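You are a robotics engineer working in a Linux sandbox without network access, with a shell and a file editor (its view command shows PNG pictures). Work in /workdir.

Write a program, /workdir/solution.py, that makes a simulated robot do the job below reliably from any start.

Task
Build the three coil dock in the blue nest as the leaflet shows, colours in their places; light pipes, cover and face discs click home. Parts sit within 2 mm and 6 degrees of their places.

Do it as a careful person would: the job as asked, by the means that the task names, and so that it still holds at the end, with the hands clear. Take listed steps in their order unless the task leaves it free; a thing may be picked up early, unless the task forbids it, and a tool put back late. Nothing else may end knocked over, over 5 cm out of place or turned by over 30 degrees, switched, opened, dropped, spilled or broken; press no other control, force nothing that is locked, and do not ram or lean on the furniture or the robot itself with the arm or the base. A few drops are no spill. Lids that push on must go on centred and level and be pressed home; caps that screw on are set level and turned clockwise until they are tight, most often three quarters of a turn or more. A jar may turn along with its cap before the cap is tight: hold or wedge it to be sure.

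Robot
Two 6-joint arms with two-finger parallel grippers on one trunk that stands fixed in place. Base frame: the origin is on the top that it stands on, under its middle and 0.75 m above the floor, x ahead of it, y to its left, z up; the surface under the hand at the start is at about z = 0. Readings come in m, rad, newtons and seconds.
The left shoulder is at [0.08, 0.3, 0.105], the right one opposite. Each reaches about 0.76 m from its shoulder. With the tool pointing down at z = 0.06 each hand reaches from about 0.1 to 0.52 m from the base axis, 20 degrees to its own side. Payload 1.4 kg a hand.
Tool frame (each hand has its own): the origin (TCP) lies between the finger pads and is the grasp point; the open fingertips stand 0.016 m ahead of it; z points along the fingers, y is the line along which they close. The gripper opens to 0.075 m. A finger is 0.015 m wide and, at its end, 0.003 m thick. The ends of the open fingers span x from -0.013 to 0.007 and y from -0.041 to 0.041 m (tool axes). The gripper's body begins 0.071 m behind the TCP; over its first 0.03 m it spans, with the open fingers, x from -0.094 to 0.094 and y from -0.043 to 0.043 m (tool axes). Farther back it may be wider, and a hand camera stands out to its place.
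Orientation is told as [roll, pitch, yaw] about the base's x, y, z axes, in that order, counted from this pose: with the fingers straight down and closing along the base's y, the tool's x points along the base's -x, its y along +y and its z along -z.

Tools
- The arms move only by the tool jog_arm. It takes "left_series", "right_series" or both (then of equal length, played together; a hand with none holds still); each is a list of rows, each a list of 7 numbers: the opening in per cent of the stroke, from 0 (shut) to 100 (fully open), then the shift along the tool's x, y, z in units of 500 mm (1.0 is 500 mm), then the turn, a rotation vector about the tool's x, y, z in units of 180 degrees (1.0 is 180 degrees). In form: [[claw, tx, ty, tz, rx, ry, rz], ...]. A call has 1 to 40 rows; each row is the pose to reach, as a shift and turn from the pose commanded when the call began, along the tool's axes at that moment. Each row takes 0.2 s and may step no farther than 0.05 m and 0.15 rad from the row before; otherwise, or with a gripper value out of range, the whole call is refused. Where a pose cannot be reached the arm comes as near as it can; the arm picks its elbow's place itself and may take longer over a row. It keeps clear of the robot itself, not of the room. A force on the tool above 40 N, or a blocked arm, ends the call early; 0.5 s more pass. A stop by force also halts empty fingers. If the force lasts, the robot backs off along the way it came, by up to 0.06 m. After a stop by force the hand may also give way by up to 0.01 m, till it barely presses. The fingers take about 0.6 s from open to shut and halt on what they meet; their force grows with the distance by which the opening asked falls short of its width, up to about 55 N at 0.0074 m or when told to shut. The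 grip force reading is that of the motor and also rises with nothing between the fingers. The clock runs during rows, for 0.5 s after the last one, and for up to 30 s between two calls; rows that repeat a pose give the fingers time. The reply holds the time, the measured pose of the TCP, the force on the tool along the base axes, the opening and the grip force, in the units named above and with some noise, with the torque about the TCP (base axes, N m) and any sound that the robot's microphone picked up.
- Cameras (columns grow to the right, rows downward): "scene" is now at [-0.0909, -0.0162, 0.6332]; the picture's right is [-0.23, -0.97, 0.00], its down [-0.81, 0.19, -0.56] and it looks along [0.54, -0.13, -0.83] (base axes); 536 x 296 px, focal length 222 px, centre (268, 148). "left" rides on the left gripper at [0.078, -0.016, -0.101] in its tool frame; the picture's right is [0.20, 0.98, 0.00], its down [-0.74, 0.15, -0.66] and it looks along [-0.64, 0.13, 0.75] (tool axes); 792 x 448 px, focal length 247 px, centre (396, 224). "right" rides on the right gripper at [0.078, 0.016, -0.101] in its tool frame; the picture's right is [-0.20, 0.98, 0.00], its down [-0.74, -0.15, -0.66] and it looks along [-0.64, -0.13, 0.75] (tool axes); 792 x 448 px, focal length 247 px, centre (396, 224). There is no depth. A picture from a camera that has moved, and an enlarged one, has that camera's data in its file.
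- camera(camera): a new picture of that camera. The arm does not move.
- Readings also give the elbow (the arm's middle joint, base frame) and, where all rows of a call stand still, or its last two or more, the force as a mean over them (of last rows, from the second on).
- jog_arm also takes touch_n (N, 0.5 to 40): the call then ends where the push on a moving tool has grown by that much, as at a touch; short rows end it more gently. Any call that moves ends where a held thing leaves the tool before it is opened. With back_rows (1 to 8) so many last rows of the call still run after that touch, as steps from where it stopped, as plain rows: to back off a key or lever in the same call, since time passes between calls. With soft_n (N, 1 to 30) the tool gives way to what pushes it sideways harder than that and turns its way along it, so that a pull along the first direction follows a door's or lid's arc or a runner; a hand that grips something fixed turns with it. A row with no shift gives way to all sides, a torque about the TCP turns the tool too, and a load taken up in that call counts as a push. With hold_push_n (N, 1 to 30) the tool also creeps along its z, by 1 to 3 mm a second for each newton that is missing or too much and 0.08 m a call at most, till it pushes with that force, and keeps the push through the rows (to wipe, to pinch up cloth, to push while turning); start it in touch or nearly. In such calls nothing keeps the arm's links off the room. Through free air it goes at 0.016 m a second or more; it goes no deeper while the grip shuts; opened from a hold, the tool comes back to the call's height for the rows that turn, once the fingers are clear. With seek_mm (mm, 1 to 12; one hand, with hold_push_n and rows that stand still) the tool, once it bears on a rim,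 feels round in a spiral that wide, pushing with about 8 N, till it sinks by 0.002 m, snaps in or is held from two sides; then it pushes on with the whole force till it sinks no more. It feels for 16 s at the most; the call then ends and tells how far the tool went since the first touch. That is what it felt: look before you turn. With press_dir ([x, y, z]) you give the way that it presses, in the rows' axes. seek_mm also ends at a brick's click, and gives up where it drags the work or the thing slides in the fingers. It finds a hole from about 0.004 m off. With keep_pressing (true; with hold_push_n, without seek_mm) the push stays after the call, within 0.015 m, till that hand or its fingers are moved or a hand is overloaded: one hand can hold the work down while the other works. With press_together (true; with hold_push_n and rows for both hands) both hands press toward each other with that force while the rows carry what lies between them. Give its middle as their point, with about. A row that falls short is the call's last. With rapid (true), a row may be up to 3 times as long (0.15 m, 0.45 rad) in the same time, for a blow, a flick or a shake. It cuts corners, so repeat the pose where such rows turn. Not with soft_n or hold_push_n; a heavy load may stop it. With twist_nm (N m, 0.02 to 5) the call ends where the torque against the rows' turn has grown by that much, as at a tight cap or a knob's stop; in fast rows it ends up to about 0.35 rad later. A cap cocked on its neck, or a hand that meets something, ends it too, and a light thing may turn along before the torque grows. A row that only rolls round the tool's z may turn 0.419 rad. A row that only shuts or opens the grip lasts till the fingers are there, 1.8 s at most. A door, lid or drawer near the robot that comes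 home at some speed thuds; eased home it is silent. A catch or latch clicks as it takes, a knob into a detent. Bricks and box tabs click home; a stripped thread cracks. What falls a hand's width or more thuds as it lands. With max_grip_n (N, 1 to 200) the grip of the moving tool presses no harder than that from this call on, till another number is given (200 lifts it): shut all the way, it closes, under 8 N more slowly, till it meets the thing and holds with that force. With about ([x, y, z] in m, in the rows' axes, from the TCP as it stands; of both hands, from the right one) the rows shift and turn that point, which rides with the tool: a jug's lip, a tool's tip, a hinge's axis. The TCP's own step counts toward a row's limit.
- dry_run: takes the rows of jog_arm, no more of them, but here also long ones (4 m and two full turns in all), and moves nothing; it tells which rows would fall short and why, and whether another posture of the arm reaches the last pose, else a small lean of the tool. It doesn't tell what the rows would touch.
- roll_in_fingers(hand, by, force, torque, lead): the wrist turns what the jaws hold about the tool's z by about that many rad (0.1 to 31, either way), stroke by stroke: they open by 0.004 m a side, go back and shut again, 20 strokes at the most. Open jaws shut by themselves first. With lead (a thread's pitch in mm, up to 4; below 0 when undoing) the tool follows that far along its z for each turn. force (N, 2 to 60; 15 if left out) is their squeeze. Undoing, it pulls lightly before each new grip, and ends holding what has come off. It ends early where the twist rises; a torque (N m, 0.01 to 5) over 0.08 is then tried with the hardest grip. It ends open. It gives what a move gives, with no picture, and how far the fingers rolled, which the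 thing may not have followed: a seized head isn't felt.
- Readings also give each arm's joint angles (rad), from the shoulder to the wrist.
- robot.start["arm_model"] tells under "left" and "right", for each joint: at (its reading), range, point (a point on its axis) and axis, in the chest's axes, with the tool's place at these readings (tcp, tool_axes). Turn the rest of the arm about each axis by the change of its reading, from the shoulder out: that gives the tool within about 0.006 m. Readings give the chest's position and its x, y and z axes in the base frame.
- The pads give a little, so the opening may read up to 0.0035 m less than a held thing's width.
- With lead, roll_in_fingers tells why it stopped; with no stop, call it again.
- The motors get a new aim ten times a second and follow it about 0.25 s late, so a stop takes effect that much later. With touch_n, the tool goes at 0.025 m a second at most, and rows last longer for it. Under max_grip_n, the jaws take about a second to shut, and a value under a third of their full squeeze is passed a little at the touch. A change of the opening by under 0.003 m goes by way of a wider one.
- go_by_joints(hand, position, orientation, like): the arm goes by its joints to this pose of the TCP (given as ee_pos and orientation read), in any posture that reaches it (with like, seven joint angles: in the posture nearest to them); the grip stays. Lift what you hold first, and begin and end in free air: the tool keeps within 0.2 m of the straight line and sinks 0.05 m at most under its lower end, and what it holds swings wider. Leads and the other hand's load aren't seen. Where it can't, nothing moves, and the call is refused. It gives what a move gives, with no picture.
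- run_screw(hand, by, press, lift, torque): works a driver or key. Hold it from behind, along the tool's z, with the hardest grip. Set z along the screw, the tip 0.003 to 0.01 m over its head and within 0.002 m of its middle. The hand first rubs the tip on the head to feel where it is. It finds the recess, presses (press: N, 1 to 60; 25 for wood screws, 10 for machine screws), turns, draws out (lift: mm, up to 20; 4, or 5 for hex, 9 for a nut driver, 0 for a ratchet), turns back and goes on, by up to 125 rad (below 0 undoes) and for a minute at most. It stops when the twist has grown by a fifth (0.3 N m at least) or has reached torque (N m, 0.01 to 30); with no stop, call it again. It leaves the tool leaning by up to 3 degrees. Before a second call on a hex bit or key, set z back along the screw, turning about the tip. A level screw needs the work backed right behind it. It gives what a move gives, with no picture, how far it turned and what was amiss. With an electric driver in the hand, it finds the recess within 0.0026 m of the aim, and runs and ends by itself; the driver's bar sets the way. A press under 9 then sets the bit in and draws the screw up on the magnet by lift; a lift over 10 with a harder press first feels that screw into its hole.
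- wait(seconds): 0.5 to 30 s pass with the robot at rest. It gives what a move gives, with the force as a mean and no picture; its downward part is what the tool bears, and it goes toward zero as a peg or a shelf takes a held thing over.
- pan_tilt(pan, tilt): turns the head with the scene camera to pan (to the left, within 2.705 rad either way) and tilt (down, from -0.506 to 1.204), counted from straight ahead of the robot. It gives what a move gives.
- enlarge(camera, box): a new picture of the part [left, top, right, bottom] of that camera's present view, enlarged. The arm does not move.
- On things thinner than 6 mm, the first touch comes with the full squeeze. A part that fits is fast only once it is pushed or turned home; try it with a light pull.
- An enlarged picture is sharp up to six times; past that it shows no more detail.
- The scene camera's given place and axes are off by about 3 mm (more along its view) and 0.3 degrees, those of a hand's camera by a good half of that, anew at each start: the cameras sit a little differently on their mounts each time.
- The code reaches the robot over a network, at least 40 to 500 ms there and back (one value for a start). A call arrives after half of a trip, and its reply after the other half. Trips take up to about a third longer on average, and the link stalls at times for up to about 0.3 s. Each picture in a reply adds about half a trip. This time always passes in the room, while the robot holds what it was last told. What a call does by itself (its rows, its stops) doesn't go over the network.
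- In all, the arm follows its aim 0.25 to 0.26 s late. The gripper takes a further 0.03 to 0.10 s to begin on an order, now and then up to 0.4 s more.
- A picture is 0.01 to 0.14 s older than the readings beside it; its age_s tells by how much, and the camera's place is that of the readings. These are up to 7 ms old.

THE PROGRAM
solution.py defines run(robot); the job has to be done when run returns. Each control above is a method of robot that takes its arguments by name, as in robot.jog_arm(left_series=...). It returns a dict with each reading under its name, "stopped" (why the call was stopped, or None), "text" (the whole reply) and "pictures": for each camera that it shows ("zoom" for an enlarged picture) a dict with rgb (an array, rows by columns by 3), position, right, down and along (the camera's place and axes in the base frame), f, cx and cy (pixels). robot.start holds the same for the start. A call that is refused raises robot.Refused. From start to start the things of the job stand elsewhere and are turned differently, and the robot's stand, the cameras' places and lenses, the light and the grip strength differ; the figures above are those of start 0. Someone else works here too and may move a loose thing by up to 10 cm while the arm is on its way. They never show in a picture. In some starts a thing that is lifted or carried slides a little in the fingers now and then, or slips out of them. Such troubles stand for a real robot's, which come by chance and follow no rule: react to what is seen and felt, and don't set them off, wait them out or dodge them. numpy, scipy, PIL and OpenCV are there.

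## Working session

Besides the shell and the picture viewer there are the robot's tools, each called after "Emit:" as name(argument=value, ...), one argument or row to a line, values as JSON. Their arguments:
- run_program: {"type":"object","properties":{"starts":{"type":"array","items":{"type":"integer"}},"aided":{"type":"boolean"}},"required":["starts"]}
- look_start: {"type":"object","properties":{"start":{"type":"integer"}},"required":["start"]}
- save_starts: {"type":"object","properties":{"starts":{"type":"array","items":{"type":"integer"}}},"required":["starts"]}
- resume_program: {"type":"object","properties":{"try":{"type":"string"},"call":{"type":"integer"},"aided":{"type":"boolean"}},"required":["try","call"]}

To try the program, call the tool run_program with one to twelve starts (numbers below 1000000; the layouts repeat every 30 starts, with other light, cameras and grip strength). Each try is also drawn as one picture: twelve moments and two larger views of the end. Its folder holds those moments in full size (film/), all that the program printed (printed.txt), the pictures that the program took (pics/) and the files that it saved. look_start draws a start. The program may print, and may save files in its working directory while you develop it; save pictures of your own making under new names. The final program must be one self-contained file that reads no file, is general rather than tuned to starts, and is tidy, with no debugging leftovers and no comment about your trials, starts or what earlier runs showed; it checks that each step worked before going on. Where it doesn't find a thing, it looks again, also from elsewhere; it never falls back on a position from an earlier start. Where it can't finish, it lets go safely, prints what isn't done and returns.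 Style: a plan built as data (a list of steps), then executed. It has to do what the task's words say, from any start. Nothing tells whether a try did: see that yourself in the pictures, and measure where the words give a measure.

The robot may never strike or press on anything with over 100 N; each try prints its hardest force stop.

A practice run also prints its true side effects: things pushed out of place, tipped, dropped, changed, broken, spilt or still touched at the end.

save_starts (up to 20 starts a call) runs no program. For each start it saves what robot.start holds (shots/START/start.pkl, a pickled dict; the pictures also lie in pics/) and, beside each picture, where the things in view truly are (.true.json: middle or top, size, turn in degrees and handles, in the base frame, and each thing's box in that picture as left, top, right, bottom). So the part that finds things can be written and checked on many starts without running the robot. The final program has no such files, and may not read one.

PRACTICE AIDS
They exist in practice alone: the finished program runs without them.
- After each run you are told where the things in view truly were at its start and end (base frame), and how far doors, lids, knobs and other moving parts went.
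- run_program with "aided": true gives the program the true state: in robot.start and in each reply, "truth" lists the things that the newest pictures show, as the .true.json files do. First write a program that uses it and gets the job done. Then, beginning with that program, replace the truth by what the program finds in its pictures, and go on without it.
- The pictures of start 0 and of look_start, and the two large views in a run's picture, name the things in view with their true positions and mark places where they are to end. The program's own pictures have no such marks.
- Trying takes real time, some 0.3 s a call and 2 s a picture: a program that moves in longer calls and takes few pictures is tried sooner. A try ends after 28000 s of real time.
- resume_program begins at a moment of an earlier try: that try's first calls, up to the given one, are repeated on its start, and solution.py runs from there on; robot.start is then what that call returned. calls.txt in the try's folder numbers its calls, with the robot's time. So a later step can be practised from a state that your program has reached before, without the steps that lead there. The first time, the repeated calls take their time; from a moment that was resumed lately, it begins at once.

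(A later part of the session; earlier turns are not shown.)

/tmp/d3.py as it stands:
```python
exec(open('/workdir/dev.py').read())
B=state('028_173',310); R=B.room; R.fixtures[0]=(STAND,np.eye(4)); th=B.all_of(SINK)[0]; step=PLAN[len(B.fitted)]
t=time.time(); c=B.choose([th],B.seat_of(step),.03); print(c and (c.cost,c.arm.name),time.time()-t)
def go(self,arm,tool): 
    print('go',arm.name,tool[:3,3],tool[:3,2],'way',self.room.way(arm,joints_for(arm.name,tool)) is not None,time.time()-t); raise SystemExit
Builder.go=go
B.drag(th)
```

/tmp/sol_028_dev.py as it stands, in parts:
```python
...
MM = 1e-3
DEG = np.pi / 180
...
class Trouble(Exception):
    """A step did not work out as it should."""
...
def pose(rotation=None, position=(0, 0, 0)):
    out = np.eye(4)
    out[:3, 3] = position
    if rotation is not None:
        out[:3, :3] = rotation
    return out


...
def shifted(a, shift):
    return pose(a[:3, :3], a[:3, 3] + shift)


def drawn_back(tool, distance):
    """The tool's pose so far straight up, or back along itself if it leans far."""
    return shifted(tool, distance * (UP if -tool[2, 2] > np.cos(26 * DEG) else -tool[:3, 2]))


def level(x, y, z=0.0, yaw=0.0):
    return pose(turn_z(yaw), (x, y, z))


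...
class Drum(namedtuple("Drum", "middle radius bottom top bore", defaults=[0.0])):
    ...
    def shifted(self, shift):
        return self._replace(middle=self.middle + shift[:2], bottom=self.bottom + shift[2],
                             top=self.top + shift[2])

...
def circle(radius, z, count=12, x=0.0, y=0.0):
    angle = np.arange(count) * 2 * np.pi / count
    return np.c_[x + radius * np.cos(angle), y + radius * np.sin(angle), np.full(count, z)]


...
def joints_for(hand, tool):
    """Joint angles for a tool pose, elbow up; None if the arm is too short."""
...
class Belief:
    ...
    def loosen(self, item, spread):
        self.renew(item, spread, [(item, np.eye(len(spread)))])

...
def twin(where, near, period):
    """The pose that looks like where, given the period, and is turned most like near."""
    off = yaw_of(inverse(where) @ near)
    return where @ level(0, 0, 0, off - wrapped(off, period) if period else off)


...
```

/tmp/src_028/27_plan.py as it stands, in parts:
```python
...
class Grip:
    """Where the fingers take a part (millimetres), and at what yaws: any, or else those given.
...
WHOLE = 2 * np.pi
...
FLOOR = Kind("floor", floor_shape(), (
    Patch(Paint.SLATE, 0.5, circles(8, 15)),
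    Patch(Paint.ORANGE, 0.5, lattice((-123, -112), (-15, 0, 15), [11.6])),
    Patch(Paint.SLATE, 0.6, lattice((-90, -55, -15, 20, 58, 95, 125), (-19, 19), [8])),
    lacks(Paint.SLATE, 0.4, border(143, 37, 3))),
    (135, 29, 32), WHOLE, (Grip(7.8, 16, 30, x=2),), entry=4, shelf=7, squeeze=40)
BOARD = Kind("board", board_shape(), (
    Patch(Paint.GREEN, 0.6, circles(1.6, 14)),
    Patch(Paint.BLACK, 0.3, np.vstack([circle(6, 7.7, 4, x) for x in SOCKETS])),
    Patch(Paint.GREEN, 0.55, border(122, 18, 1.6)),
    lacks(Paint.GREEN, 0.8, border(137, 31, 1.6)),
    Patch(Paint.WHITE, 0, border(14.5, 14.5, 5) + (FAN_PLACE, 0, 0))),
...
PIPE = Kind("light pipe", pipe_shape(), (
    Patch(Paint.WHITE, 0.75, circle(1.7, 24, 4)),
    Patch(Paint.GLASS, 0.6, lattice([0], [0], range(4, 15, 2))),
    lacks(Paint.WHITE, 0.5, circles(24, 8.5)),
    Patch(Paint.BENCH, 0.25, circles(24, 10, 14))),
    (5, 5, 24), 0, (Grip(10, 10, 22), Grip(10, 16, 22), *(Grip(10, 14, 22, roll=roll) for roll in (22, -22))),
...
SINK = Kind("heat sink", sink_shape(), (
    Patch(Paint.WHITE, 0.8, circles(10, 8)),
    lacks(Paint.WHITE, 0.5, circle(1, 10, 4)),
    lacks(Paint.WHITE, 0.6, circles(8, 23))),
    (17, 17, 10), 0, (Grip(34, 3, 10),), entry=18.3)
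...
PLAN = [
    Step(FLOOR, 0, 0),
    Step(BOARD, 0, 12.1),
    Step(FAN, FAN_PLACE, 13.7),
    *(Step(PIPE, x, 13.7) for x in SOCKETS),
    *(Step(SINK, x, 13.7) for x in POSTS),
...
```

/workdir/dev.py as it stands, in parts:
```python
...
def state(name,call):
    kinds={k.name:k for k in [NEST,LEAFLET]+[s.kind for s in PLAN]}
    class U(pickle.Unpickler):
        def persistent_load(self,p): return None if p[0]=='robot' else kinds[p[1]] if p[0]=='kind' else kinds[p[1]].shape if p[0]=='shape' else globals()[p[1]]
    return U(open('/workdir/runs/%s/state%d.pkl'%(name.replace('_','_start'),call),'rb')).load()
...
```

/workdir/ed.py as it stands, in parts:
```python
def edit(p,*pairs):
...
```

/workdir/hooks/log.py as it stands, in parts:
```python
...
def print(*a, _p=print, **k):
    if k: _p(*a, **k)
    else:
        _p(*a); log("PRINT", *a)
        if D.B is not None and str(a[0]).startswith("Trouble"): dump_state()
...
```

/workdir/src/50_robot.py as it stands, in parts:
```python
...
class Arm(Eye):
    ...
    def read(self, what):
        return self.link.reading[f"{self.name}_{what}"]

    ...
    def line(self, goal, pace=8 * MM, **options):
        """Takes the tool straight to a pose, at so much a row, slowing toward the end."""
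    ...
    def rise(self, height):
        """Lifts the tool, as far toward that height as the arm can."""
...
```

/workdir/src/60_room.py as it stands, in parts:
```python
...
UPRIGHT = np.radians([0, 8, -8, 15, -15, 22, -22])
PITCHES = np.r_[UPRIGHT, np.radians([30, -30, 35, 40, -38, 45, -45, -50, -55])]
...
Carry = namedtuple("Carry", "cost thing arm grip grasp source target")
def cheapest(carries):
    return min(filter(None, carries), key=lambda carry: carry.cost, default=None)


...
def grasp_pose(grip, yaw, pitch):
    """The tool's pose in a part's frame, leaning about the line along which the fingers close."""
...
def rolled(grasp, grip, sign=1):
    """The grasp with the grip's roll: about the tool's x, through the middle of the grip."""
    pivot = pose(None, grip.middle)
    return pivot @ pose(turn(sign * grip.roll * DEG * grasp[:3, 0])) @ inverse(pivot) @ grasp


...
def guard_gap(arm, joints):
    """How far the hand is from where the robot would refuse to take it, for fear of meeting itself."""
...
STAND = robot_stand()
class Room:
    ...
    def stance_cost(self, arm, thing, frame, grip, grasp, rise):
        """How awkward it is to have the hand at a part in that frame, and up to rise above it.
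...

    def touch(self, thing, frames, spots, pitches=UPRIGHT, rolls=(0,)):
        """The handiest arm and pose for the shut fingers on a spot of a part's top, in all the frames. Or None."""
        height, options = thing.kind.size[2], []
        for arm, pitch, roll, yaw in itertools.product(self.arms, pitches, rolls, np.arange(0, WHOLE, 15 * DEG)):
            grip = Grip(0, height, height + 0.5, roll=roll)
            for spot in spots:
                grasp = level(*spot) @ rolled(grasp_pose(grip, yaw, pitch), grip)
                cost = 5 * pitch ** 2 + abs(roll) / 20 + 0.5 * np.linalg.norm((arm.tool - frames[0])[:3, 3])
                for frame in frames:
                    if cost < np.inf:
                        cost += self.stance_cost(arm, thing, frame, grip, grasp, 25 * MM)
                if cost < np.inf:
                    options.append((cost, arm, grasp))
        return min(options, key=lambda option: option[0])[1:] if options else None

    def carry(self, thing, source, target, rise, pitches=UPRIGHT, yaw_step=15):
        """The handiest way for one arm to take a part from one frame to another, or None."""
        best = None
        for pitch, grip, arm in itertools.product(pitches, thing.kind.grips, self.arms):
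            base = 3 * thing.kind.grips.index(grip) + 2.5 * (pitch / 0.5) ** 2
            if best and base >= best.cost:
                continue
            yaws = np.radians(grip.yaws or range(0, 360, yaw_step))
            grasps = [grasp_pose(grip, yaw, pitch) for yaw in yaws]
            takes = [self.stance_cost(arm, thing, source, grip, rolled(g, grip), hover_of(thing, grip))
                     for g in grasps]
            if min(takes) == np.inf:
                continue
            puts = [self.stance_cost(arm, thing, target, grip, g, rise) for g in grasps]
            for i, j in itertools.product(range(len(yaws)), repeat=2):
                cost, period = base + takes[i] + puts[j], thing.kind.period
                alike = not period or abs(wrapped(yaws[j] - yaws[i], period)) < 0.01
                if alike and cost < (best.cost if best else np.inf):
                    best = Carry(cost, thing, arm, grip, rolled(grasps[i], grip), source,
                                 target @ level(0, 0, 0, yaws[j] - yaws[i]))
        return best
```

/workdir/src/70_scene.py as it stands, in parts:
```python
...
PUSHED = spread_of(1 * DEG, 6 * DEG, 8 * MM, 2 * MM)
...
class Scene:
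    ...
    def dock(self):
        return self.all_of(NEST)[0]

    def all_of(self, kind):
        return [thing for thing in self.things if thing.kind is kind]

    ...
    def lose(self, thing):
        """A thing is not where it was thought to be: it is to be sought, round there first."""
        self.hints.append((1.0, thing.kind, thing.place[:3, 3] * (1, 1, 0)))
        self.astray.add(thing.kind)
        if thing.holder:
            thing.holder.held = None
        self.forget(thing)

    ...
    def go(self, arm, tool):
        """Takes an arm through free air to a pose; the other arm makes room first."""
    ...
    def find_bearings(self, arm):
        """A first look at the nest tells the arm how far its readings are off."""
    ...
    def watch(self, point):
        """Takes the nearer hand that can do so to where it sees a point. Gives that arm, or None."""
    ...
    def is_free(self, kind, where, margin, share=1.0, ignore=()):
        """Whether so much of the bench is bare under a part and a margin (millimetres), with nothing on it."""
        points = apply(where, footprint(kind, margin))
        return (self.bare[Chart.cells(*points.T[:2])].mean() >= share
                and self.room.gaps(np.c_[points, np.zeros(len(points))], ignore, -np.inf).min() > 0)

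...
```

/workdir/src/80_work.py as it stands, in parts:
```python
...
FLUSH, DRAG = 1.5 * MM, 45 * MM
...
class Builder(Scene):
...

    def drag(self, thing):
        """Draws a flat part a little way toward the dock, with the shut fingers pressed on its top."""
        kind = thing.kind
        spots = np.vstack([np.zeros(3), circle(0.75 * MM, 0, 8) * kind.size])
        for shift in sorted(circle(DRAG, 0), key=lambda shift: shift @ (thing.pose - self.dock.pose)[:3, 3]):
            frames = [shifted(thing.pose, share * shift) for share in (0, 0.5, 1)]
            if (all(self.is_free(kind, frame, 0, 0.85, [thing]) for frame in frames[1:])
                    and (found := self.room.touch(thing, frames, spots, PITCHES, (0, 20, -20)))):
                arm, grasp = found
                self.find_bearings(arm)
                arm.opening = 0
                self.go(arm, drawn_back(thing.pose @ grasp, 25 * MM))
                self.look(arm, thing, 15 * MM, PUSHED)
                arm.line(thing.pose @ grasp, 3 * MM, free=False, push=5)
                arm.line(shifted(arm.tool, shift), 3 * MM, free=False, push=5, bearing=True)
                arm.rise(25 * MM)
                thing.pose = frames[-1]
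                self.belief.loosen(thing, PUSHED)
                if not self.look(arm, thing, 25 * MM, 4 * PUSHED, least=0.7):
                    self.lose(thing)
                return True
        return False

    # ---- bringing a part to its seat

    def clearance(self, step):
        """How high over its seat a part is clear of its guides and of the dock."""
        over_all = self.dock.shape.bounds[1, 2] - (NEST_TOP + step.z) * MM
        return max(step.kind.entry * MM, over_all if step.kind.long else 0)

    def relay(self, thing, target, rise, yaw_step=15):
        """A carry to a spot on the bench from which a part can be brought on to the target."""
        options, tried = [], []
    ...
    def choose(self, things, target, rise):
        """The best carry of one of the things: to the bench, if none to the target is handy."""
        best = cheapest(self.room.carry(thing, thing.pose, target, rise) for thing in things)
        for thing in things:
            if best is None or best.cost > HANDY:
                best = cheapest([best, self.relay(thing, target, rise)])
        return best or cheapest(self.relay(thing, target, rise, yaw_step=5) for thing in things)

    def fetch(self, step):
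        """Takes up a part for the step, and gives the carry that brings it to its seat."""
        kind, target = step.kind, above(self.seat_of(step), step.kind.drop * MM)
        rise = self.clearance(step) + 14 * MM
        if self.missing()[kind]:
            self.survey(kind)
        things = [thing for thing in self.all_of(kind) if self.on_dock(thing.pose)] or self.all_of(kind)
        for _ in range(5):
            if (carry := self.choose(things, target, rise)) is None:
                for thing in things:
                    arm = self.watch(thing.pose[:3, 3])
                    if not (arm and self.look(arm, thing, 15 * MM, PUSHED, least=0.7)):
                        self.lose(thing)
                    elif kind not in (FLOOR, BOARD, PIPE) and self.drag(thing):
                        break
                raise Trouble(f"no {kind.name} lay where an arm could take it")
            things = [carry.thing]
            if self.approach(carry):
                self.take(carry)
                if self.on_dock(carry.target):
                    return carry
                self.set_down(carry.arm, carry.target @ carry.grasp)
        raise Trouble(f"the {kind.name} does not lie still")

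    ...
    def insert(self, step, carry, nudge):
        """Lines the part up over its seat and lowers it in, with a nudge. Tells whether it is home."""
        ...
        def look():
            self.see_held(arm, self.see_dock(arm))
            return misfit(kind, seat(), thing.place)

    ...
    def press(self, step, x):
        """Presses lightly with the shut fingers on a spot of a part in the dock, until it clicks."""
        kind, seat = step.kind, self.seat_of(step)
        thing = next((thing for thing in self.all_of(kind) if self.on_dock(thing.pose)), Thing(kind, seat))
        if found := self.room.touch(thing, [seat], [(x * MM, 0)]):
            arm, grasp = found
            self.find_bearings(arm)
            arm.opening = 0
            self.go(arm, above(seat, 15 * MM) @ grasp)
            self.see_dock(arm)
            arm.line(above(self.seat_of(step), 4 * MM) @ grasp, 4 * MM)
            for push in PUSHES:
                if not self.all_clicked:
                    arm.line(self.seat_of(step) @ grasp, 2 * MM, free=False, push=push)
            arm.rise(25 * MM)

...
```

```bash
cd /workdir && time python exp/g10.py; ls exp
```

```text
[[   5.9   42.1   -0.8   -1.6]
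 [ -20.2   39.2   -8.6    3.8]
 [  -2.2   51.5  -52.8    8.8]
 [ -48.1   30.6  -59.7   29.5]
 [ -85.3   52.9  -64.3    7.1]
 [ -69.2   22.5 -102.2   28.9]
 [ -44.2   21.2 -117.9   38.3]
 [  81.7   20.  -143.8   16.2]]
{'bl': 71.5, 'bz': 37.2, 'br': 49.9, 'sr': 53.7, 'sz': -4.7, 'ur': 54.5, 'u0': 32.9, 'fx': 3.2, 'f0': 0.0, 'f1': 34.9, 'fr': 55.9, 'm0': 38.1, 'm1': -75.0, 'mr': 26.4, 'wr': 40.0, 'ar': 70.1}
[-7.3 -4.1 -1.4  0.1  1.7  5.1 10.6 27.7]
0 274 [-7.5 -4.8  0.2  6.2 10.8]
1 17 [-8.5 -6.8  1.6  4.7  6.7]
2 631 [-5.  -2.6 -0.   3.4  5.8]
3 327 [-5.3 -4.2  0.2  3.8 13.4]
4 164 [-9.  -5.   0.2 10.9 26.5]
5 49 [-5.9 -4.8  0.2  7.3  9.9]
6 7 [-9.1 -8.9  1.9 21.  27.7]
base.py
cal1.pkl
cal1.py
cal2.pkl
cal2.py
cal3.py
cal4.py
dev_020.py
dev_023.py
dev_025.py
dev_026.py
e1.py
e2.py
e3.py
e4.py
fing.py
g1.py
g10.py
g2.py
g3.py
g4.py
g5.py
g6.py
g7.py
g8.py
g9.py
guard.pkl
guard2.pkl
h.py
m.py
m1.py
m2.py
m3.py
m4.py
map.py
modes.pkl
p1.py
s.py
s2.py
shapes.py
small.py
src_023
t.py
v013.py
real	0m41.512s
user	0m46.402s
sys	0m0.184s
```

```bash
cd /workdir && sed -n 60,80p runs/029_start173/log.txt | cut -c1-260; sed -n 34,40p runs/029_start173/calls.txt | cut -c1-300; time python /tmp/d3.py
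```

```text
[30 93s]   see#18 scene ferrite  OK 0.96 n=66 r(0.6 0.7 -0.0) t(4.9 -2.5 -3.5) cpu 0.1
[30 93s]   see#19 scene heat sink  OK 0.95 n=156 r(-0.0 -0.0 -3.6) t(-0.5 1.0 0.7) cpu 0.1
[30 93s]   see#20 scene heat sink  OK 0.94 n=156 r(0.1 0.0 7.7) t(0.3 -0.3 -1.4) cpu 0.1
[30 93s]   see#21 scene grey face disc  OK 0.94 n=137 r(-0.1 -0.2 0.0) t(-0.8 -0.1 1.5) cpu 0.1
[30 93s]   see#22 scene black face disc  OK 0.89 n=78 r(0.1 0.1 0.0) t(2.4 -2.6 -2.2) cpu 0.1
[30 93s] SURVEYED missing []
[30 93s]   things [('leaflet', 0.48, 0.07), ('nest', 0.25, 0.03), ('cover', 0.38, 0.29), ('floor', 0.2, 0.36), ('board', 0.29, 0.35), ('ferrite', 0.19, -0.21), ('fan', 0.36, -0.26), ('heat si', 0.12, -0.11), ('yellow ', 0.26, -0.36), ('pink fa', 0.38, 0.05), (
[32 164s]   move right n=44  at [222.1 -10.2 144.3] err [-0.4  0.6  1.1] dq [ 1  3 -7  6 -2 -2] F [-0. -1.  0.] w 74.7
[33 166s]   see#23 right nest  OK 0.91 n=226 r(-1.9 -3.2 -2.4) t(22.1 0.7 -15.1) cpu 0.2
[34 175s]   !! jog_arm None ["right hand out of reach, approached as far as the arm can: row 30 (row 30: the arm would meet the robot's body; short by 0.005 m and 0.0 rad)"]
[34 175s]   move right n=30  at [  43.6 -157.2   54.7] err [ 0.8 -0.2  3.7] dq [ -3   1 -15  21   1  -4] F [0. 1. 0.] w 0.2
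[36 178s]   see#24 right heat sink  OK 0.94 n=156 r(-2.0 1.2 -0.9) t(9.7 -8.0 8.9) cpu 0.2
[37 181s]   !! jog_arm None ["right hand out of reach, approached as far as the arm can: row 2 (row 2: the arm would meet the robot's body; short by 0.005 m and 0.0 rad)"]
[37 181s]   move right n=13 push 5 at [  43.  -148.9   47.7] err [-7.8  4.6 21.5] dq [ 52 -59 -55  67   3  41] F [-0.  1.  1.] w 0.2
[38 187s]   move right n=23 push 5 at [  84.3 -124.8   45.9] err [ 2.4  1.6 -1.8] dq [ -5   5   2 -11   4  -8] F [-1. -0. -1.] w 0.2
[39 190s]   move right n=9  at [  85.  -124.    70.8] err [ 0.7  0.7 -0.1] dq [-3  3 -2 -1  0 -3] F [ 1. -1. -1.] w 0.2
[40 192s]   see#25 right heat sink  OK 0.96 n=156 r(0.0 1.2 1.4) t(-28.6 -23.6 4.2) cpu 0.2
[40 192s] PRINT drag heat sink True True [  38. -173.    0.] [9.7 2.  2.8]
[42 270s]   move right n=39  at [ 356.4 -251.2   54.2] err [-0.7 -0.9 -0.3] dq [-3  1  1  2 -1  1] F [-0.  2.  0.] w 0.2
[43 272s]   see#26 right fan  OK 0.95 n=58 r(0.4 -1.1 0.9) t(8.6 -5.0 1.0) cpu 0.1
[44 278s]   move right n=13 push 5 at [ 359.9 -254.    26.1] err [ 0.6 -0.9 -3.2] dq [ -4   6   6 -11  -3  -4] F [-2. -0.  2.] w 0.2
34 98.4 s jog_arm
35 99.4 s go_by_joints
36 99.7 s enlarge
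37 101.2 s jog_arm
38 106.8 s jog_arm
39 109.6 s jog_arm
40 109.9 s enlarge
None 4.5427021980285645
go right [ 0.049 -0.154  0.051] [-0.368 -0.047 -0.929] way True 33.61174917221069
real	0m34.080s
user	0m33.965s
sys	0m0.054s
```

```bash
cd /workdir && grep -n "def circle" -A6 src/*.py && python - <<'E'
import sys; sys.path.insert(0,'/workdir')
from ed import edit
s=open('src/60_room.py').read()
a=s.index('    def touch(self'); b=s.index('    def carry(self')
new='''    def touches(self, thing, frame, spots, pitches=UPRIGHT, rolls=(0,)):
        """Ways to set the shut fingers on one of the spots of a part's top, the handiest first."""
        height, options = thing.kind.size[2], []
        for arm, pitch, roll, yaw in itertools.product(self.arms, pitches, rolls, np.arange(0, WHOLE, 15 * DEG)):
            grip = Grip(0, height, height + 0.5, roll=roll)
            base = 5 * pitch ** 2 + abs(roll) / 20 + 0.5 * np.linalg.norm((arm.tool - frame)[:3, 3])
            for spot in spots:
                grasp = level(*spot) @ rolled(grasp_pose(grip, yaw, pitch), grip)
                if (cost := self.stance_cost(arm, thing, frame, grip, grasp, 25 * MM)) < np.inf:
                    cost += base + np.linalg.norm(np.subtract(spot, spots[0])) / (4 * MM)
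                    options.append(Carry(cost, thing, arm, grip, grasp, frame, frame))
        return sorted(options, key=lambda option: option.cost)

'''
open('src/60_room.py','w').write(s[:a]+new+s[b:])
s=open('src/80_work.py').read()
a=s.index('    def drag(self'); b=s.index('    # ---- bringing a part to its seat')
new='''    def plan_drag(self, thing):
        """A way to draw a flat part a little toward the dock over free bench, or None."""
        kind, spots = thing.kind, np.vstack([np.zeros(3), circle(0.6 * MM, 0, 8) * thing.kind.size])
        touches = self.room.touches(thing, thing.pose, spots, PITCHES, (0, 20, -20))
        for shift in sorted(circle(DRAG, 0), key=lambda shift: shift @ (thing.pose - self.dock.pose)[:3, 3]):
            frames = [shifted(thing.pose, share * shift) for share in (0.5, 1)]
            for touch in touches if all(self.is_free(kind, frame, 0, 0.85, [thing]) for frame in frames) else ():
                if all(self.room.stance_cost(touch.arm, thing, frame, touch.grip, touch.grasp, 25 * MM) < np.inf
                       for frame in frames):
                    return touch._replace(target=frames[-1])
        return None

    def drag(self, carry):
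        """Slides a part over the bench, with the shut fingers pressed on its top."""
        arm, thing, shift = carry.arm, carry.thing, (carry.target - carry.source)[:3, 3]
        self.find_bearings(arm)
        arm.opening = 0
        self.go(arm, drawn_back(carry.source @ carry.grasp, 25 * MM))
        self.look(arm, thing, 15 * MM, PUSHED)
        tool = twin(thing.pose, carry.source, thing.kind.period) @ carry.grasp
        arm.line(tool, 3 * MM, free=False, push=5)
        if np.linalg.norm((arm.tool - tool)[:3, 3]) > 6 * MM:
            raise Trouble(f"the fingers do not get on to the {thing.kind.name}")
        arm.line(shifted(arm.tool, shift), 3 * MM, free=False, push=5, bearing=True)
        arm.rise(25 * MM)
        thing.pose = shifted(thing.pose, 0.7 * shift)
        self.belief.loosen(thing, PUSHED)
        if not self.look(arm, thing, 25 * MM, 4 * PUSHED, least=0.7):
            self.lose(thing)

'''
open('src/80_work.py','w').write(s[:a]+new+s[b:])
edit('src/80_work.py',
('''        if found := self.room.touch(thing, [seat], [(x * MM, 0)]):
            arm, grasp = found
''','''        if touch := cheapest(self.room.touches(thing, seat, [(x * MM, 0)])):
            arm, grasp = touch.arm, touch.grasp
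'''),
('''            if (carry := self.choose(things, target, rise)) is None:
                for thing in things:
                    arm = self.watch(thing.pose[:3, 3])
                    if not (arm and self.look(arm, thing, 15 * MM, PUSHED, least=0.7)):
                        self.lose(thing)
                    elif kind not in (FLOOR, BOARD, PIPE) and self.drag(thing):
                        break
                raise Trouble(f"no {kind.name} lay where an arm could take it")
''','''            if (carry := self.choose(things, target, rise)) is None:
                self.draw_out(things)
                raise Trouble(f"no {kind.name} lay where an arm could take it")
'''),
('''    # ---- bringing a part to its seat
''','''    def draw_out(self, things):
        """Looks again at parts that no arm can take, and drags one that is truly there into the open."""
        for thing in things:
            arm = self.watch(thing.pose[:3, 3])
            if not (arm and self.look(arm, thing, 15 * MM, PUSHED, least=0.7)):
                self.lose(thing)
            elif thing.kind not in (FLOOR, BOARD, PIPE) and (carry := self.plan_drag(thing)):
                self.drag(carry)
                return

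    # ---- bringing a part to its seat
'''))
E
cat > /tmp/d3.py <<'E'
exec(open('/workdir/dev.py').read())
B=state('028_173',310); R=B.room; R.fixtures[0]=(STAND,np.eye(4)); th=B.all_of(SINK)[0]; step=PLAN[len(B.fitted)]
t=time.time(); c=B.plan_drag(th); T=c.source@c.grasp
print(c.cost,c.arm.name,T[:3,3],T[:3,2],T[:3,0],(c.target-c.source)[:3,3],c.grasp[:3,3],time.time()-t)
print([guard_gap(c.arm,joints_for(c.arm.name,drawn_back(T,h))) for h in (0,.025)], c.arm.errors)
E
python /tmp/d3.py; cat src/27_plan.py | sed -n 1,147p
```

```text
src/10_shape.py:64:def circle(radius, z, count=12, x=0.0, y=0.0):
src/10_shape.py-65-    angle = np.arange(count) * 2 * np.pi / count
src/10_shape.py-66-    return np.c_[x + radius * np.cos(angle), y + radius * np.sin(angle), np.full(count, z)]
src/10_shape.py-67-
src/10_shape.py-68-
src/10_shape.py-69-def lattice(*axes):
src/10_shape.py-70-    return np.array(list(itertools.product(*axes)), float)
--
src/27_plan.py:50:def circles(z, *radii):
src/27_plan.py-51-    return np.vstack([circle(radius, z, 10) for radius in radii])
src/27_plan.py-52-
src/27_plan.py-53-
src/27_plan.py-54-def border(length, width, z):
src/27_plan.py-55-    return np.vstack([lattice(np.linspace(-length, length, 9), (-width, width), [z]),
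src/27_plan.py-56-                      lattice((-length, length), np.linspace(-width, width, 7), [z])])
2.5720924317872824 right [ 0.048 -0.167  0.026] [-0.368 -0.047 -0.929] [ 0.472 -0.87  -0.143] [0.022 0.039 0.   ] [0.004 0.004 0.026] 25.296638011932373
[np.float64(0.0002736088785976684), np.float64(0.0068130666243634355)] [[ 0.062  0.005 -0.011 -0.068  0.017 -0.032]
 [ 0.002  0.    -0.005 -0.01   0.001 -0.003]]


# ---------------------------------------------------------------- the parts and the plan

@dataclass(frozen=True)
class Grip:
    """Where the fingers take a part (millimetres), and at what yaws: any, or else those given.

    A flat part on the bench is taken with the fingertips pushed down on the bench. A slender one may
    be taken with the hand rolled to one side (degrees); the closing fingers then tip it into line.
    """
    width: float
    tips: float
    top: float
    x: float = 0.0
    yaws: tuple = ()
    push: float = 0.0
    roll: float = 0.0

    @property
    def middle(self):
        return np.array([self.x, 0, (max(self.tips, 0) + self.top) / 2]) * MM


@dataclass(frozen=True, eq=False)
class Kind:
    """A sort of thing: half its length and width, and its height, in millimetres.

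    Period is the turn that maps it onto itself, zero for round parts. It may lie on a rack of the
    height shelf. Its best grip comes first. Its guides begin at the height entry above its place;
    it is let go at drop. A part that clicks home has spots (along x) on which it may be pressed.
    """
    name: str
    shape: Shape
    looks: tuple
    size: tuple
    period: float = 0.0
    grips: tuple = ()
    entry: float = 0.0
    drop: float = 0.0
    shelf: float = 0.0
    spots: tuple = ()
    squeeze: float = 20.0

    @property
    def long(self):
        return self.size[0] > 100


def circles(z, *radii):
    return np.vstack([circle(radius, z, 10) for radius in radii])


def border(length, width, z):
    return np.vstack([lattice(np.linspace(-length, length, 9), (-width, width), [z]),
                      lattice((-length, length), np.linspace(-width, width, 7), [z])])


def coil(colour, paint, radius):
    looks = (Patch(paint, 0.5, circles(4, 6.2)), Patch(Paint.ORANGE, 0.6, circles(4, radius / 2 + 2.5)),
             Patch(paint, 0.3, circles(4, radius - 1.5)))
    grips = Grip(2 * radius, -1.5, 4), Grip(2 * radius, 0.3, 4, push=3)
    return Kind(colour + " coil", coil_shape(radius), looks, (radius, radius, 4), 0, grips,
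                entry=6.3, drop=2, shelf=15)


def face(colour, paint):
    looks = (Patch(paint, 1, circle(2, 11, 3)), Patch(paint, 0.95, circles(11, 4, 7, 12, 22)),
             lacks(paint, 0.7, circles(8, 33)))
    return Kind(colour + " face disc", face_shape(paint is Paint.BLACK), looks, (26, 26, 11), 0,
                (Grip(52, 4.7, 8),), entry=6, spots=(0,))


WHOLE = 2 * np.pi
ACROSS, ALONG = (0, 180), (90, 270)
LEAFLET = Kind("leaflet", leaflet_shape(), (
    Patch(Paint.WHITE, 0.6, np.array([leaflet_point(y, 8) for y in range(-20, 21, 10)])),
    lacks(Paint.WHITE, 0.6, lattice([-12], range(-200, 201, 50), [0])),
    Patch(Paint.WHITE, 0.7, np.array([leaflet_point(*p) for p in lattice(range(-208, 209, 52), (8, 50, 100))])),
    lacks(Paint.WHITE, 0.6, np.array([leaflet_point(*p) for p in lattice((-226, 226), (10, 40, 70, 100))]))),
    (200, 213, 263), WHOLE)
NEST = Kind("nest", nest_shape(), (
    Patch(Paint.BLUE, 0.1, circles(10, 40)),
    Patch(Paint.BLUE, 0.5, border(134, 40, 10)),
    lacks(Paint.BLUE, 0.8, border(162, 52, 8)),
    Patch(Paint.BLUE, 0.6, lattice([148], range(-25, 26, 10), [10]))),
    (155, 45, 14), WHOLE)
FLOOR = Kind("floor", floor_shape(), (
    Patch(Paint.SLATE, 0.5, circles(8, 15)),
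    Patch(Paint.ORANGE, 0.5, lattice((-123, -112), (-15, 0, 15), [11.6])),
    Patch(Paint.SLATE, 0.6, lattice((-90, -55, -15, 20, 58, 95, 125), (-19, 19), [8])),
    lacks(Paint.SLATE, 0.4, border(143, 37, 3))),
    (135, 29, 32), WHOLE, (Grip(7.8, 16, 30, x=2),), entry=4, shelf=7, squeeze=40)
BOARD = Kind("board", board_shape(), (
    Patch(Paint.GREEN, 0.6, circles(1.6, 14)),
    Patch(Paint.BLACK, 0.3, np.vstack([circle(6, 7.7, 4, x) for x in SOCKETS])),
    Patch(Paint.GREEN, 0.55, border(122, 18, 1.6)),
    lacks(Paint.GREEN, 0.8, border(137, 31, 1.6)),
    Patch(Paint.WHITE, 0, border(14.5, 14.5, 5) + (FAN_PLACE, 0, 0))),
    (130, 24.5, 8), WHOLE, (Grip(49, -5, 1.6, yaws=ACROSS), Grip(14.4, 3.2, 7.7, x=-35)),
    entry=20, shelf=14)
FAN = Kind("fan", fan_shape(), (
    Patch(Paint.ORANGE, 0.7, circle(1.5, 12.5, 4)),
    Patch(Paint.BLACK, 0.7, border(10, 10, 13)),
    lacks(Paint.BLACK, 0.25, border(16, 16, 8))),
    (13, 13, 13), WHOLE / 4, (Grip(26, 6.5, 13, yaws=ACROSS + ALONG),), entry=4.5, squeeze=35)
PIPE = Kind("light pipe", pipe_shape(), (
    Patch(Paint.WHITE, 0.75, circle(1.7, 24, 4)),
    Patch(Paint.GLASS, 0.6, lattice([0], [0], range(4, 15, 2))),
    lacks(Paint.WHITE, 0.5, circles(24, 8.5)),
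    Patch(Paint.BENCH, 0.25, circles(24, 10, 14))),
    (5, 5, 24), 0, (Grip(10, 10, 22), Grip(10, 16, 22), *(Grip(10, 14, 22, roll=roll) for roll in (22, -22))),
    entry=6.1, spots=(0,), squeeze=35)
SINK = Kind("heat sink", sink_shape(), (
    Patch(Paint.WHITE, 0.8, circles(10, 8)),
    lacks(Paint.WHITE, 0.5, circle(1, 10, 4)),
    lacks(Paint.WHITE, 0.6, circles(8, 23))),
    (17, 17, 10), 0, (Grip(34, 3, 10),), entry=18.3)
FERRITE = Kind("ferrite", disc_shape(21.9, 0.2, 1.8, bore=4.35), (
    Patch(Paint.BLACK, 0.9, circles(2, 10)),
    Patch(Paint.BLACK, 0.9, circles(2, 18)),
    lacks(Paint.BLACK, 0.7, circles(2, 26))),
    (22, 22, 2), 0, (Grip(44, -4, 2), Grip(44, 0.3, 2, push=3)), entry=8.3, shelf=15.3)
COVER = Kind("cover", cover_shape(), (
    Patch(Paint.WHITE, 0.4, circles(33, 26)),
    lacks(Paint.WHITE, 0.8, lattice(POSTS, (-10, 10), [33])),
    Patch(Paint.WHITE, 0.8, lattice((-97, -35, 39, 105, 125), (-22, -14, 14, 22), [33])),
    lacks(Paint.SNOW, 0, lattice((-120, -114, -108), range(-15, 16, 5), [33])),
    lacks(Paint.WHITE, 0.3, border(142, 36, 33))),
    (135, 29, 33), WHOLE, (Grip(58, 16, 33, yaws=ACROSS), *(Grip(28.6, 25, 33, x, ALONG) for x in SOCKETS[:2])),
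    entry=11, spots=(-114, 127), squeeze=35)
COILS = coil("blue", Paint.BLUE, 21.4), coil("yellow", Paint.YELLOW, 18), coil("red", Paint.RED, 14.35)
FACES = face("black", Paint.BLACK), face("grey", Paint.GREY), face("pink", Paint.PINK)

# A step puts a part x along the dock from its middle, and z above the nest's plate (millimetres).
Step = namedtuple("Step", "kind x z")
PLAN = [
    Step(FLOOR, 0, 0),
    Step(BOARD, 0, 12.1),
    Step(FAN, FAN_PLACE, 13.7),
    *(Step(PIPE, x, 13.7) for x in SOCKETS),
    *(Step(SINK, x, 13.7) for x in POSTS),
    *(Step(FERRITE, x, 23.7) for x in POSTS),
    *(Step(kind, x, 25.7) for kind, x in zip(COILS, POSTS)),
    Step(COVER, 0, 3),
    *(Step(kind, x, 31) for kind, x in zip(FACES, POSTS)),
]
```

```bash
cd /workdir && grep -n "Trouble" runs/028_start*/printed.txt | cut -c1-160; cat seg.sh; grep -n "PRINT" runs/028_start166/log.txt | cut -c1-160; sed -n 70,140p hooks/log.py
```

```text
runs/028_start165/printed.txt:1:Trouble: the left arm was stopped: stopped in row 9 (left hand): the held thing left the tool; the commanded pose is now the mea
runs/028_start166/printed.txt:1:Trouble: a straight move is out of reach.
runs/028_start173/printed.txt:1:Trouble: the light pipe is not where it was seen.
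runs/028_start173/printed.txt:2:Trouble: no heat sink is found that an arm can bring.
runs/028_start173/printed.txt:3:Trouble: no heat sink is found that an arm can bring.
runs/028_start173/printed.txt:4:Trouble: no heat sink is found that an arm can bring.
runs/028_start173/printed.txt:5:Trouble: no heat sink is found that an arm can bring.
runs/028_start173/printed.txt:6:Trouble: no heat sink is found that an arm can bring.
runs/028_start173/printed.txt:7:Trouble: no heat sink is found that an arm can bring.
runs/028_start173/printed.txt:8:Trouble: no heat sink is found that an arm can bring.
runs/028_start173/printed.txt:9:Trouble: no heat sink is found that an arm can bring.
runs/028_start174/printed.txt:1:Trouble: the floor is not where it was seen.
runs/028_start179/printed.txt:1:Trouble: the heat sink is not where it was seen.
#!/bin/bash
# seg.sh run_start from to
awk -v a=$2 -v b=$3 '{n=substr($1,2)+0} n>=a&&n<=b' /workdir/runs/${1/_/_start}/log.txt | grep -v "stops so far.*None\|None \['stops so far\|  try " | sed -E 's/^\[([0-9]+) [0-9]+s\] */\1 /; s/ cpu.*//; s/ dq \[[^]]*\]//; s/  +/ /g' | cut -c1-${4:-150}
573:[456 1572s] PRINT Trouble: a straight move is out of reach.
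760:[614 2240s] PRINT All parts are fitted.
def survey(old, self, needed):
    old(self, needed); log("SURVEYED missing", [k.name for k in self.missing().elements()])
    D.vain = getattr(D, "vain", 0) + bool(self.missing()[needed])
    if D.vain > 2: raise SystemError("search in vain")
    if D.scans < 12: log("  things", [(t.kind.name[:7], *np.round(t.pose[:2, 3], 2).tolist()) for t in self.things])
@wrap(Arm)
def follow(old, self, path, push=0.0, free=True, **k):
    before = self.motors; r = old(self, path, push, free, **k)
    goal = forward(self.name, path[-1]); e = self.tool[:3, 3] - goal[:3, 3]
    F = r.get(self.name + "_mean force", r[self.name + "_ft_force"])
    log("  move", self.name, "n=%d" % len(path), "push %g" % push if push else "", "at", np.round(self.tool[:3, 3] / MM, 1), "err", np.round(e / MM, 1), "dq", np.round((self.joints - path[-1]) * 1e3).astype(int), "F", np.round(F, 0), "w %.1f" % (self.read("gripper_width") / MM))
    return r
@wrap(Arm)
def set_opening(old, self, o, **k):
    r = old(self, o, **k); log("  grip", self.name, "%.1f -> %.1f" % (o / MM, self.read("gripper_width") / MM), "N", self.read("finger_force")); return r
@wrap(Builder)
def approach(old, self, c):
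    t = c.source @ c.grasp; u = c.target @ c.grasp
    log("TAKE", c.thing.kind.name, c.thing.pose[:3, 3].round(3).tolist(), "tilt %.0f" % (angle_between(c.source[:3, 2], UP) / DEG), "to", c.target[:3, 3].round(3).tolist(), c.arm.name, "grip %d" % c.thing.kind.grips.index(c.grip), "cost %.1f" % c.cost, "pitch %.0f" % (np.arcsin(-c.grasp[2, 0]) / DEG), "yaw %.0f -> %.0f" % (yaw_of(t @ pose(TOOL_DOWN)) / DEG, yaw_of(u @ pose(TOOL_DOWN)) / DEG))
    return old(self, c)
@wrap(Builder)
def insert(old, self, step, c, nudge):
    r = old(self, step, c, nudge); log("INSERT", step.kind.name, r, np.round(nudge[:2] / MM, 1) if nudge.any() else "", "clicks %d/%d" % (self.link.clicks, len(self.clicking)), fmt(step_between(twin(self.seat_of(step), c.thing.place, step.kind.period), c.thing.place))); return r
@wrap(Builder)
def check(old, self, arm, step, thing, *a):
    try: return old(self, arm, step, thing, *a)
    finally: log("CHECK", thing.kind.name, fmt(step_between(twin(self.seat_of(step), thing.pose, thing.kind.period), thing.pose)))
@wrap(Builder)
def press(old, self, step, x): log("PRESS", step.kind.name, step.x, x); return old(self, step, x)
@wrap(Builder)
def set_down(old, self, *a): log("SETDOWN"); return old(self, *a)
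_run = run
def run(robot):
    try: _run(robot)
    except Exception: log(traceback.format_exc()); print("CRASH")
    log("END cpu %.0f" % time.process_time())
```

```bash
cd /workdir && ./seg.sh 028_166 440 475; grep -n "INSERT floor" runs/028_start166/log.txt; ./seg.sh 028_166 30 62
```

```text
440 move right n=6 at [295.8 55. 52.3] err [ 0.1 -0. 0.7] F [-0. 0. 0.] w 27.7
441 move right n=2 at [295.7 55.5 52.3] err [0. 0.5 0.7] F [0. 2. 0.] w 27.7
442 see#253 right nest OK 0.90 n=1164 r(0.0 0.0 0.1) t(-0.3 -0.3 0.8)
442 see#254 right red coil HELD OK 0.95 n=113 r(0.2 0.1 -0.0) t(-0.0 -0.0 0.2)
442 INSERT red coil True clicks 3/3 r(-0.0 -0.0 -0.0) t(-0.1 -0.3 2.2)
443 grip right 36.7 -> 36.9 N 0.1
444 move right n=8 at [296.2 55.9 74.5] err [0.2 0.9 1.4] F [-0. -1. -1.] w 36.9
445 see#255 right nest OK 0.90 n=1257 r(-0.0 -0.0 0.1) t(0.1 -0.2 -0.1)
446 see#256 right red coil OK 0.95 0.95 n=124 r(0.0 0.4 0.0) t(-0.1 -0.3 0.2)
446 CHECK red coil r(0.0 0.2 -0.0) t(0.0 -0.2 0.0)
446 TAKE cover [0.612, 0.418, -0.0] tilt 0 to [0.16, 0.16, 0.0] left grip 0 cost 9.1 pitch 35 yaw 66 -> -90
448 move right n=66 at [ 292.2 -257.2 535.5] err [-1.7 -0.6 0.3] F [ 0. -0. 0.] w 36.9
450 move left n=58 at [602.3 390.7 66. ] err [ 1.9 -1.3 1.7] F [-1. -1. 0.] w 75.0
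451 see#257 left cover OK 0.95 n=329 r(0.5 0.6 0.3) t(-3.9 6.4 0.4)
453 move left n=7 at [610. 401.1 50.8] err [ 1.9 -1. 1.1] F [0. 0. 1.] w 67.9
454 see#258 left cover OK 0.93 n=329 r(-0.2 0.0 0.0) t(-1.4 1.9 0.5)
455 move left n=8 at [615.7 414. 30.3] err [ 1. -0. -1.4] F [ 1. 0. -2.] w 67.9
456 see#259 left cover OK 0.94 n=330 r(0.3 0.2 0.0) t(-1.3 2.8 2.4)
456 PRINT Trouble: a straight move is out of reach.
457 TAKE cover [0.618, 0.42, -0.001] tilt 1 to [0.16, 0.16, 0.0] left grip 2 cost 11.4 pitch 30 yaw -24 -> -0
459 move left n=41 at [586. 393.5 68.9] err [3.1 0.5 1.9] F [3. 1. 0.] w 58.3
460 see#260 left cover OK 0.95 n=413 r(0.0 -0.0 -0.2) t(1.2 -2.9 -1.1)
462 move left n=7 at [590.6 387.6 50.5] err [ 0.7 -1.9 -1.6] F [-3. -0. -1.] w 43.2
463 see#261 left cover OK 0.94 n=400 r(0.2 0.0 -0.0) t(1.1 -1.0 -0.8)
464 move left n=5 at [594.6 385. 41.7] err [-1. -1.7 0.9] F [-1. 0. -0.] w 38.8
465 see#262 left cover OK 0.93 n=396 r(0.2 0.1 0.0) t(0.4 -0.4 0.2)
466 move left n=2 at [595.3 387.5 41.4] err [-0.1 0.9 0.6] F [2. 1. 1.] w 38.8
467 grip left 0.0 -> 27.4 N 31.8
468 move left n=10 at [578.2 392.1 65.9] err [-4.2 -1. -3.2] F [-1. -0. -2.] w 27.4
469 see#263 left cover HELD OK 0.95 n=384 r(0.5 0.1 0.1) t(-0.0 0.5 4.1)
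469 SETDOWN
472 move left n=96 at [141.6 122.4 55.6] err [-1.6 1.4 -2.6] F [-0. 1. 0.] w 27.4
473 see#264 left cover HELD OK 0.91 n=384 r(0.1 -0.1 -0.0) t(0.2 -0.5 0.6)
474 move left n=10 push 4 at [151.6 120.4 44.1] err [-1.6 -0.6 3.6] F [-8. 3. 30.] w 27.4
475 grip left 36.6 -> 36.3 N 0.2
105:[70 216s] INSERT floor False  clicks 0/0 r(0.2 0.5 0.1) t(-4.6 -0.5 1.2)
116:[77 232s] INSERT floor True [ 0.4 -1. ] clicks 0/0 r(-0.2 -0.4 -0.0) t(0.9 -0.2 -0.1)
36 SCAN 2 scene 11
36 see#22 scene nest OK 0.93 n=378 r(-0.0 -0.1 -0.1) t(-0.2 0.9 -2.4)
36 SURVEYED missing []
36 things [('leaflet', 0.5, 0.03), ('nest', 0.3, 0.13), ('cover', 0.62, 0.41), ('floor', 0.24, 0.49), ('board', 0.34, 0.46), ('ferrite', 0.24, -0.11),
36 TAKE floor [0.241, 0.494, 0.004] tilt 2 to [0.3, 0.13, 0.01] left grip 0 cost 0.1 pitch -0 yaw 50 -> -120
37 move left n=38 at [285. 135.2 152.6] err [-0.5 -1.3 0.5] F [-1. -0. 0.] w 75.1
38 see#23 left nest OK 0.90 n=356 r(-0.2 -1.5 -2.5) t(11.4 -1.4 -1.8)
40 move left n=41 at [238.6 493.1 73.9] err [-0.3 -0.5 -0.6] F [1. 1. 0.] w 38.2
41 see#24 left floor OK 0.87 n=291 r(1.5 0.2 -0.2) t(2.0 14.3 8.5)
42 TAKE floor [0.225, 0.493, 0.013] tilt 0 to [0.3, 0.13, 0.01] left grip 0 cost 0.1 pitch -0 yaw 51 -> -120
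43 move left n=6 at [223.9 493.9 82.5] err [-0.3 1. -0.5] F [ 1. 0. -0.] w 38.2
44 see#25 left floor OK 0.90 n=324 r(0.1 0.0 -0.0) t(0.2 0.3 0.3)
46 move left n=6 at [224. 492.8 66.7] err [ 0.2 -0.2 0.5] F [-0. 1. 0.] w 18.1
47 see#26 left floor OK 0.90 n=279 r(0.1 -0.2 -0.0) t(-0.3 0.2 0.9)
48 move left n=7 at [223.1 493.6 45.5] err [-0.6 0.7 -0.1] F [-1. 1. -0.] w 18.1
49 see#27 left floor OK 0.90 n=249 r(0.1 -0.3 -0.0) t(-0.2 0.3 1.1)
50 move left n=2 at [223.5 492.7 44.7] err [ 0.1 -0.1 -1.2] F [2. 1. 1.] w 18.1
51 grip left 0.0 -> 6.9 N 45.4
52 move left n=12 at [224.8 494.4 83. ] err [0.8 0.9 0.1] F [-1. -0. -1.] w 6.9
53 see#28 left floor HELD OK 0.92 n=200 r(0.2 -0.2 -0.0) t(0.7 -0.4 1.2)
55 move left n=50 at [295.2 136.2 58.1] err [-1.1 -1.2 -0.6] F [ 1. -0. -0.] w 6.9
56 see#29 left nest OK 0.90 n=111 r(0.1 -0.4 -0.1) t(1.8 -0.2 0.4)
56 see#30 left floor HELD OK 0.88 n=200 r(-0.1 -0.1 0.0) t(0.0 0.0 0.1)
57 move left n=5 at [294.5 137. 48. ] err [-1.5 -0.7 -0.7] F [-0. 1. -0.] w 6.9
58 see#31 left nest OK 0.89 n=111 r(0.0 0.1 0.2) t(-0.2 -0.0 -0.1)
58 see#32 left floor HELD OK 0.88 n=200 r(-0.0 -0.0 -0.0) t(-0.0 0.0 0.1)
59 move left n=2 at [295.2 138.1 46.4] err [-0.6 0.4 -1.2] F [ 0. -0. -1.] w 6.9
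60 see#33 left nest OK 0.88 n=108 r(0.0 0.0 -0.0) t(0.1 0.2 -0.0)
60 see#34 left floor HELD OK 0.88 n=200 r(-0.1 -0.0 -0.0) t(-0.0 0.0 0.1)
61 move left n=2 at [296.2 136. 47.9] err [ 0.4 -1.7 0.4] F [-0. 0. -2.] w 6.9
62 see#35 left nest OK 0.89 n=99 r(0.0 -0.0 -0.0) t(0.4 -0.2 0.4)
62 see#36 left floor HELD OK 0.89 n=200 r(-0.0 -0.0 0.0) t(-0.0 0.0 0.1)
```

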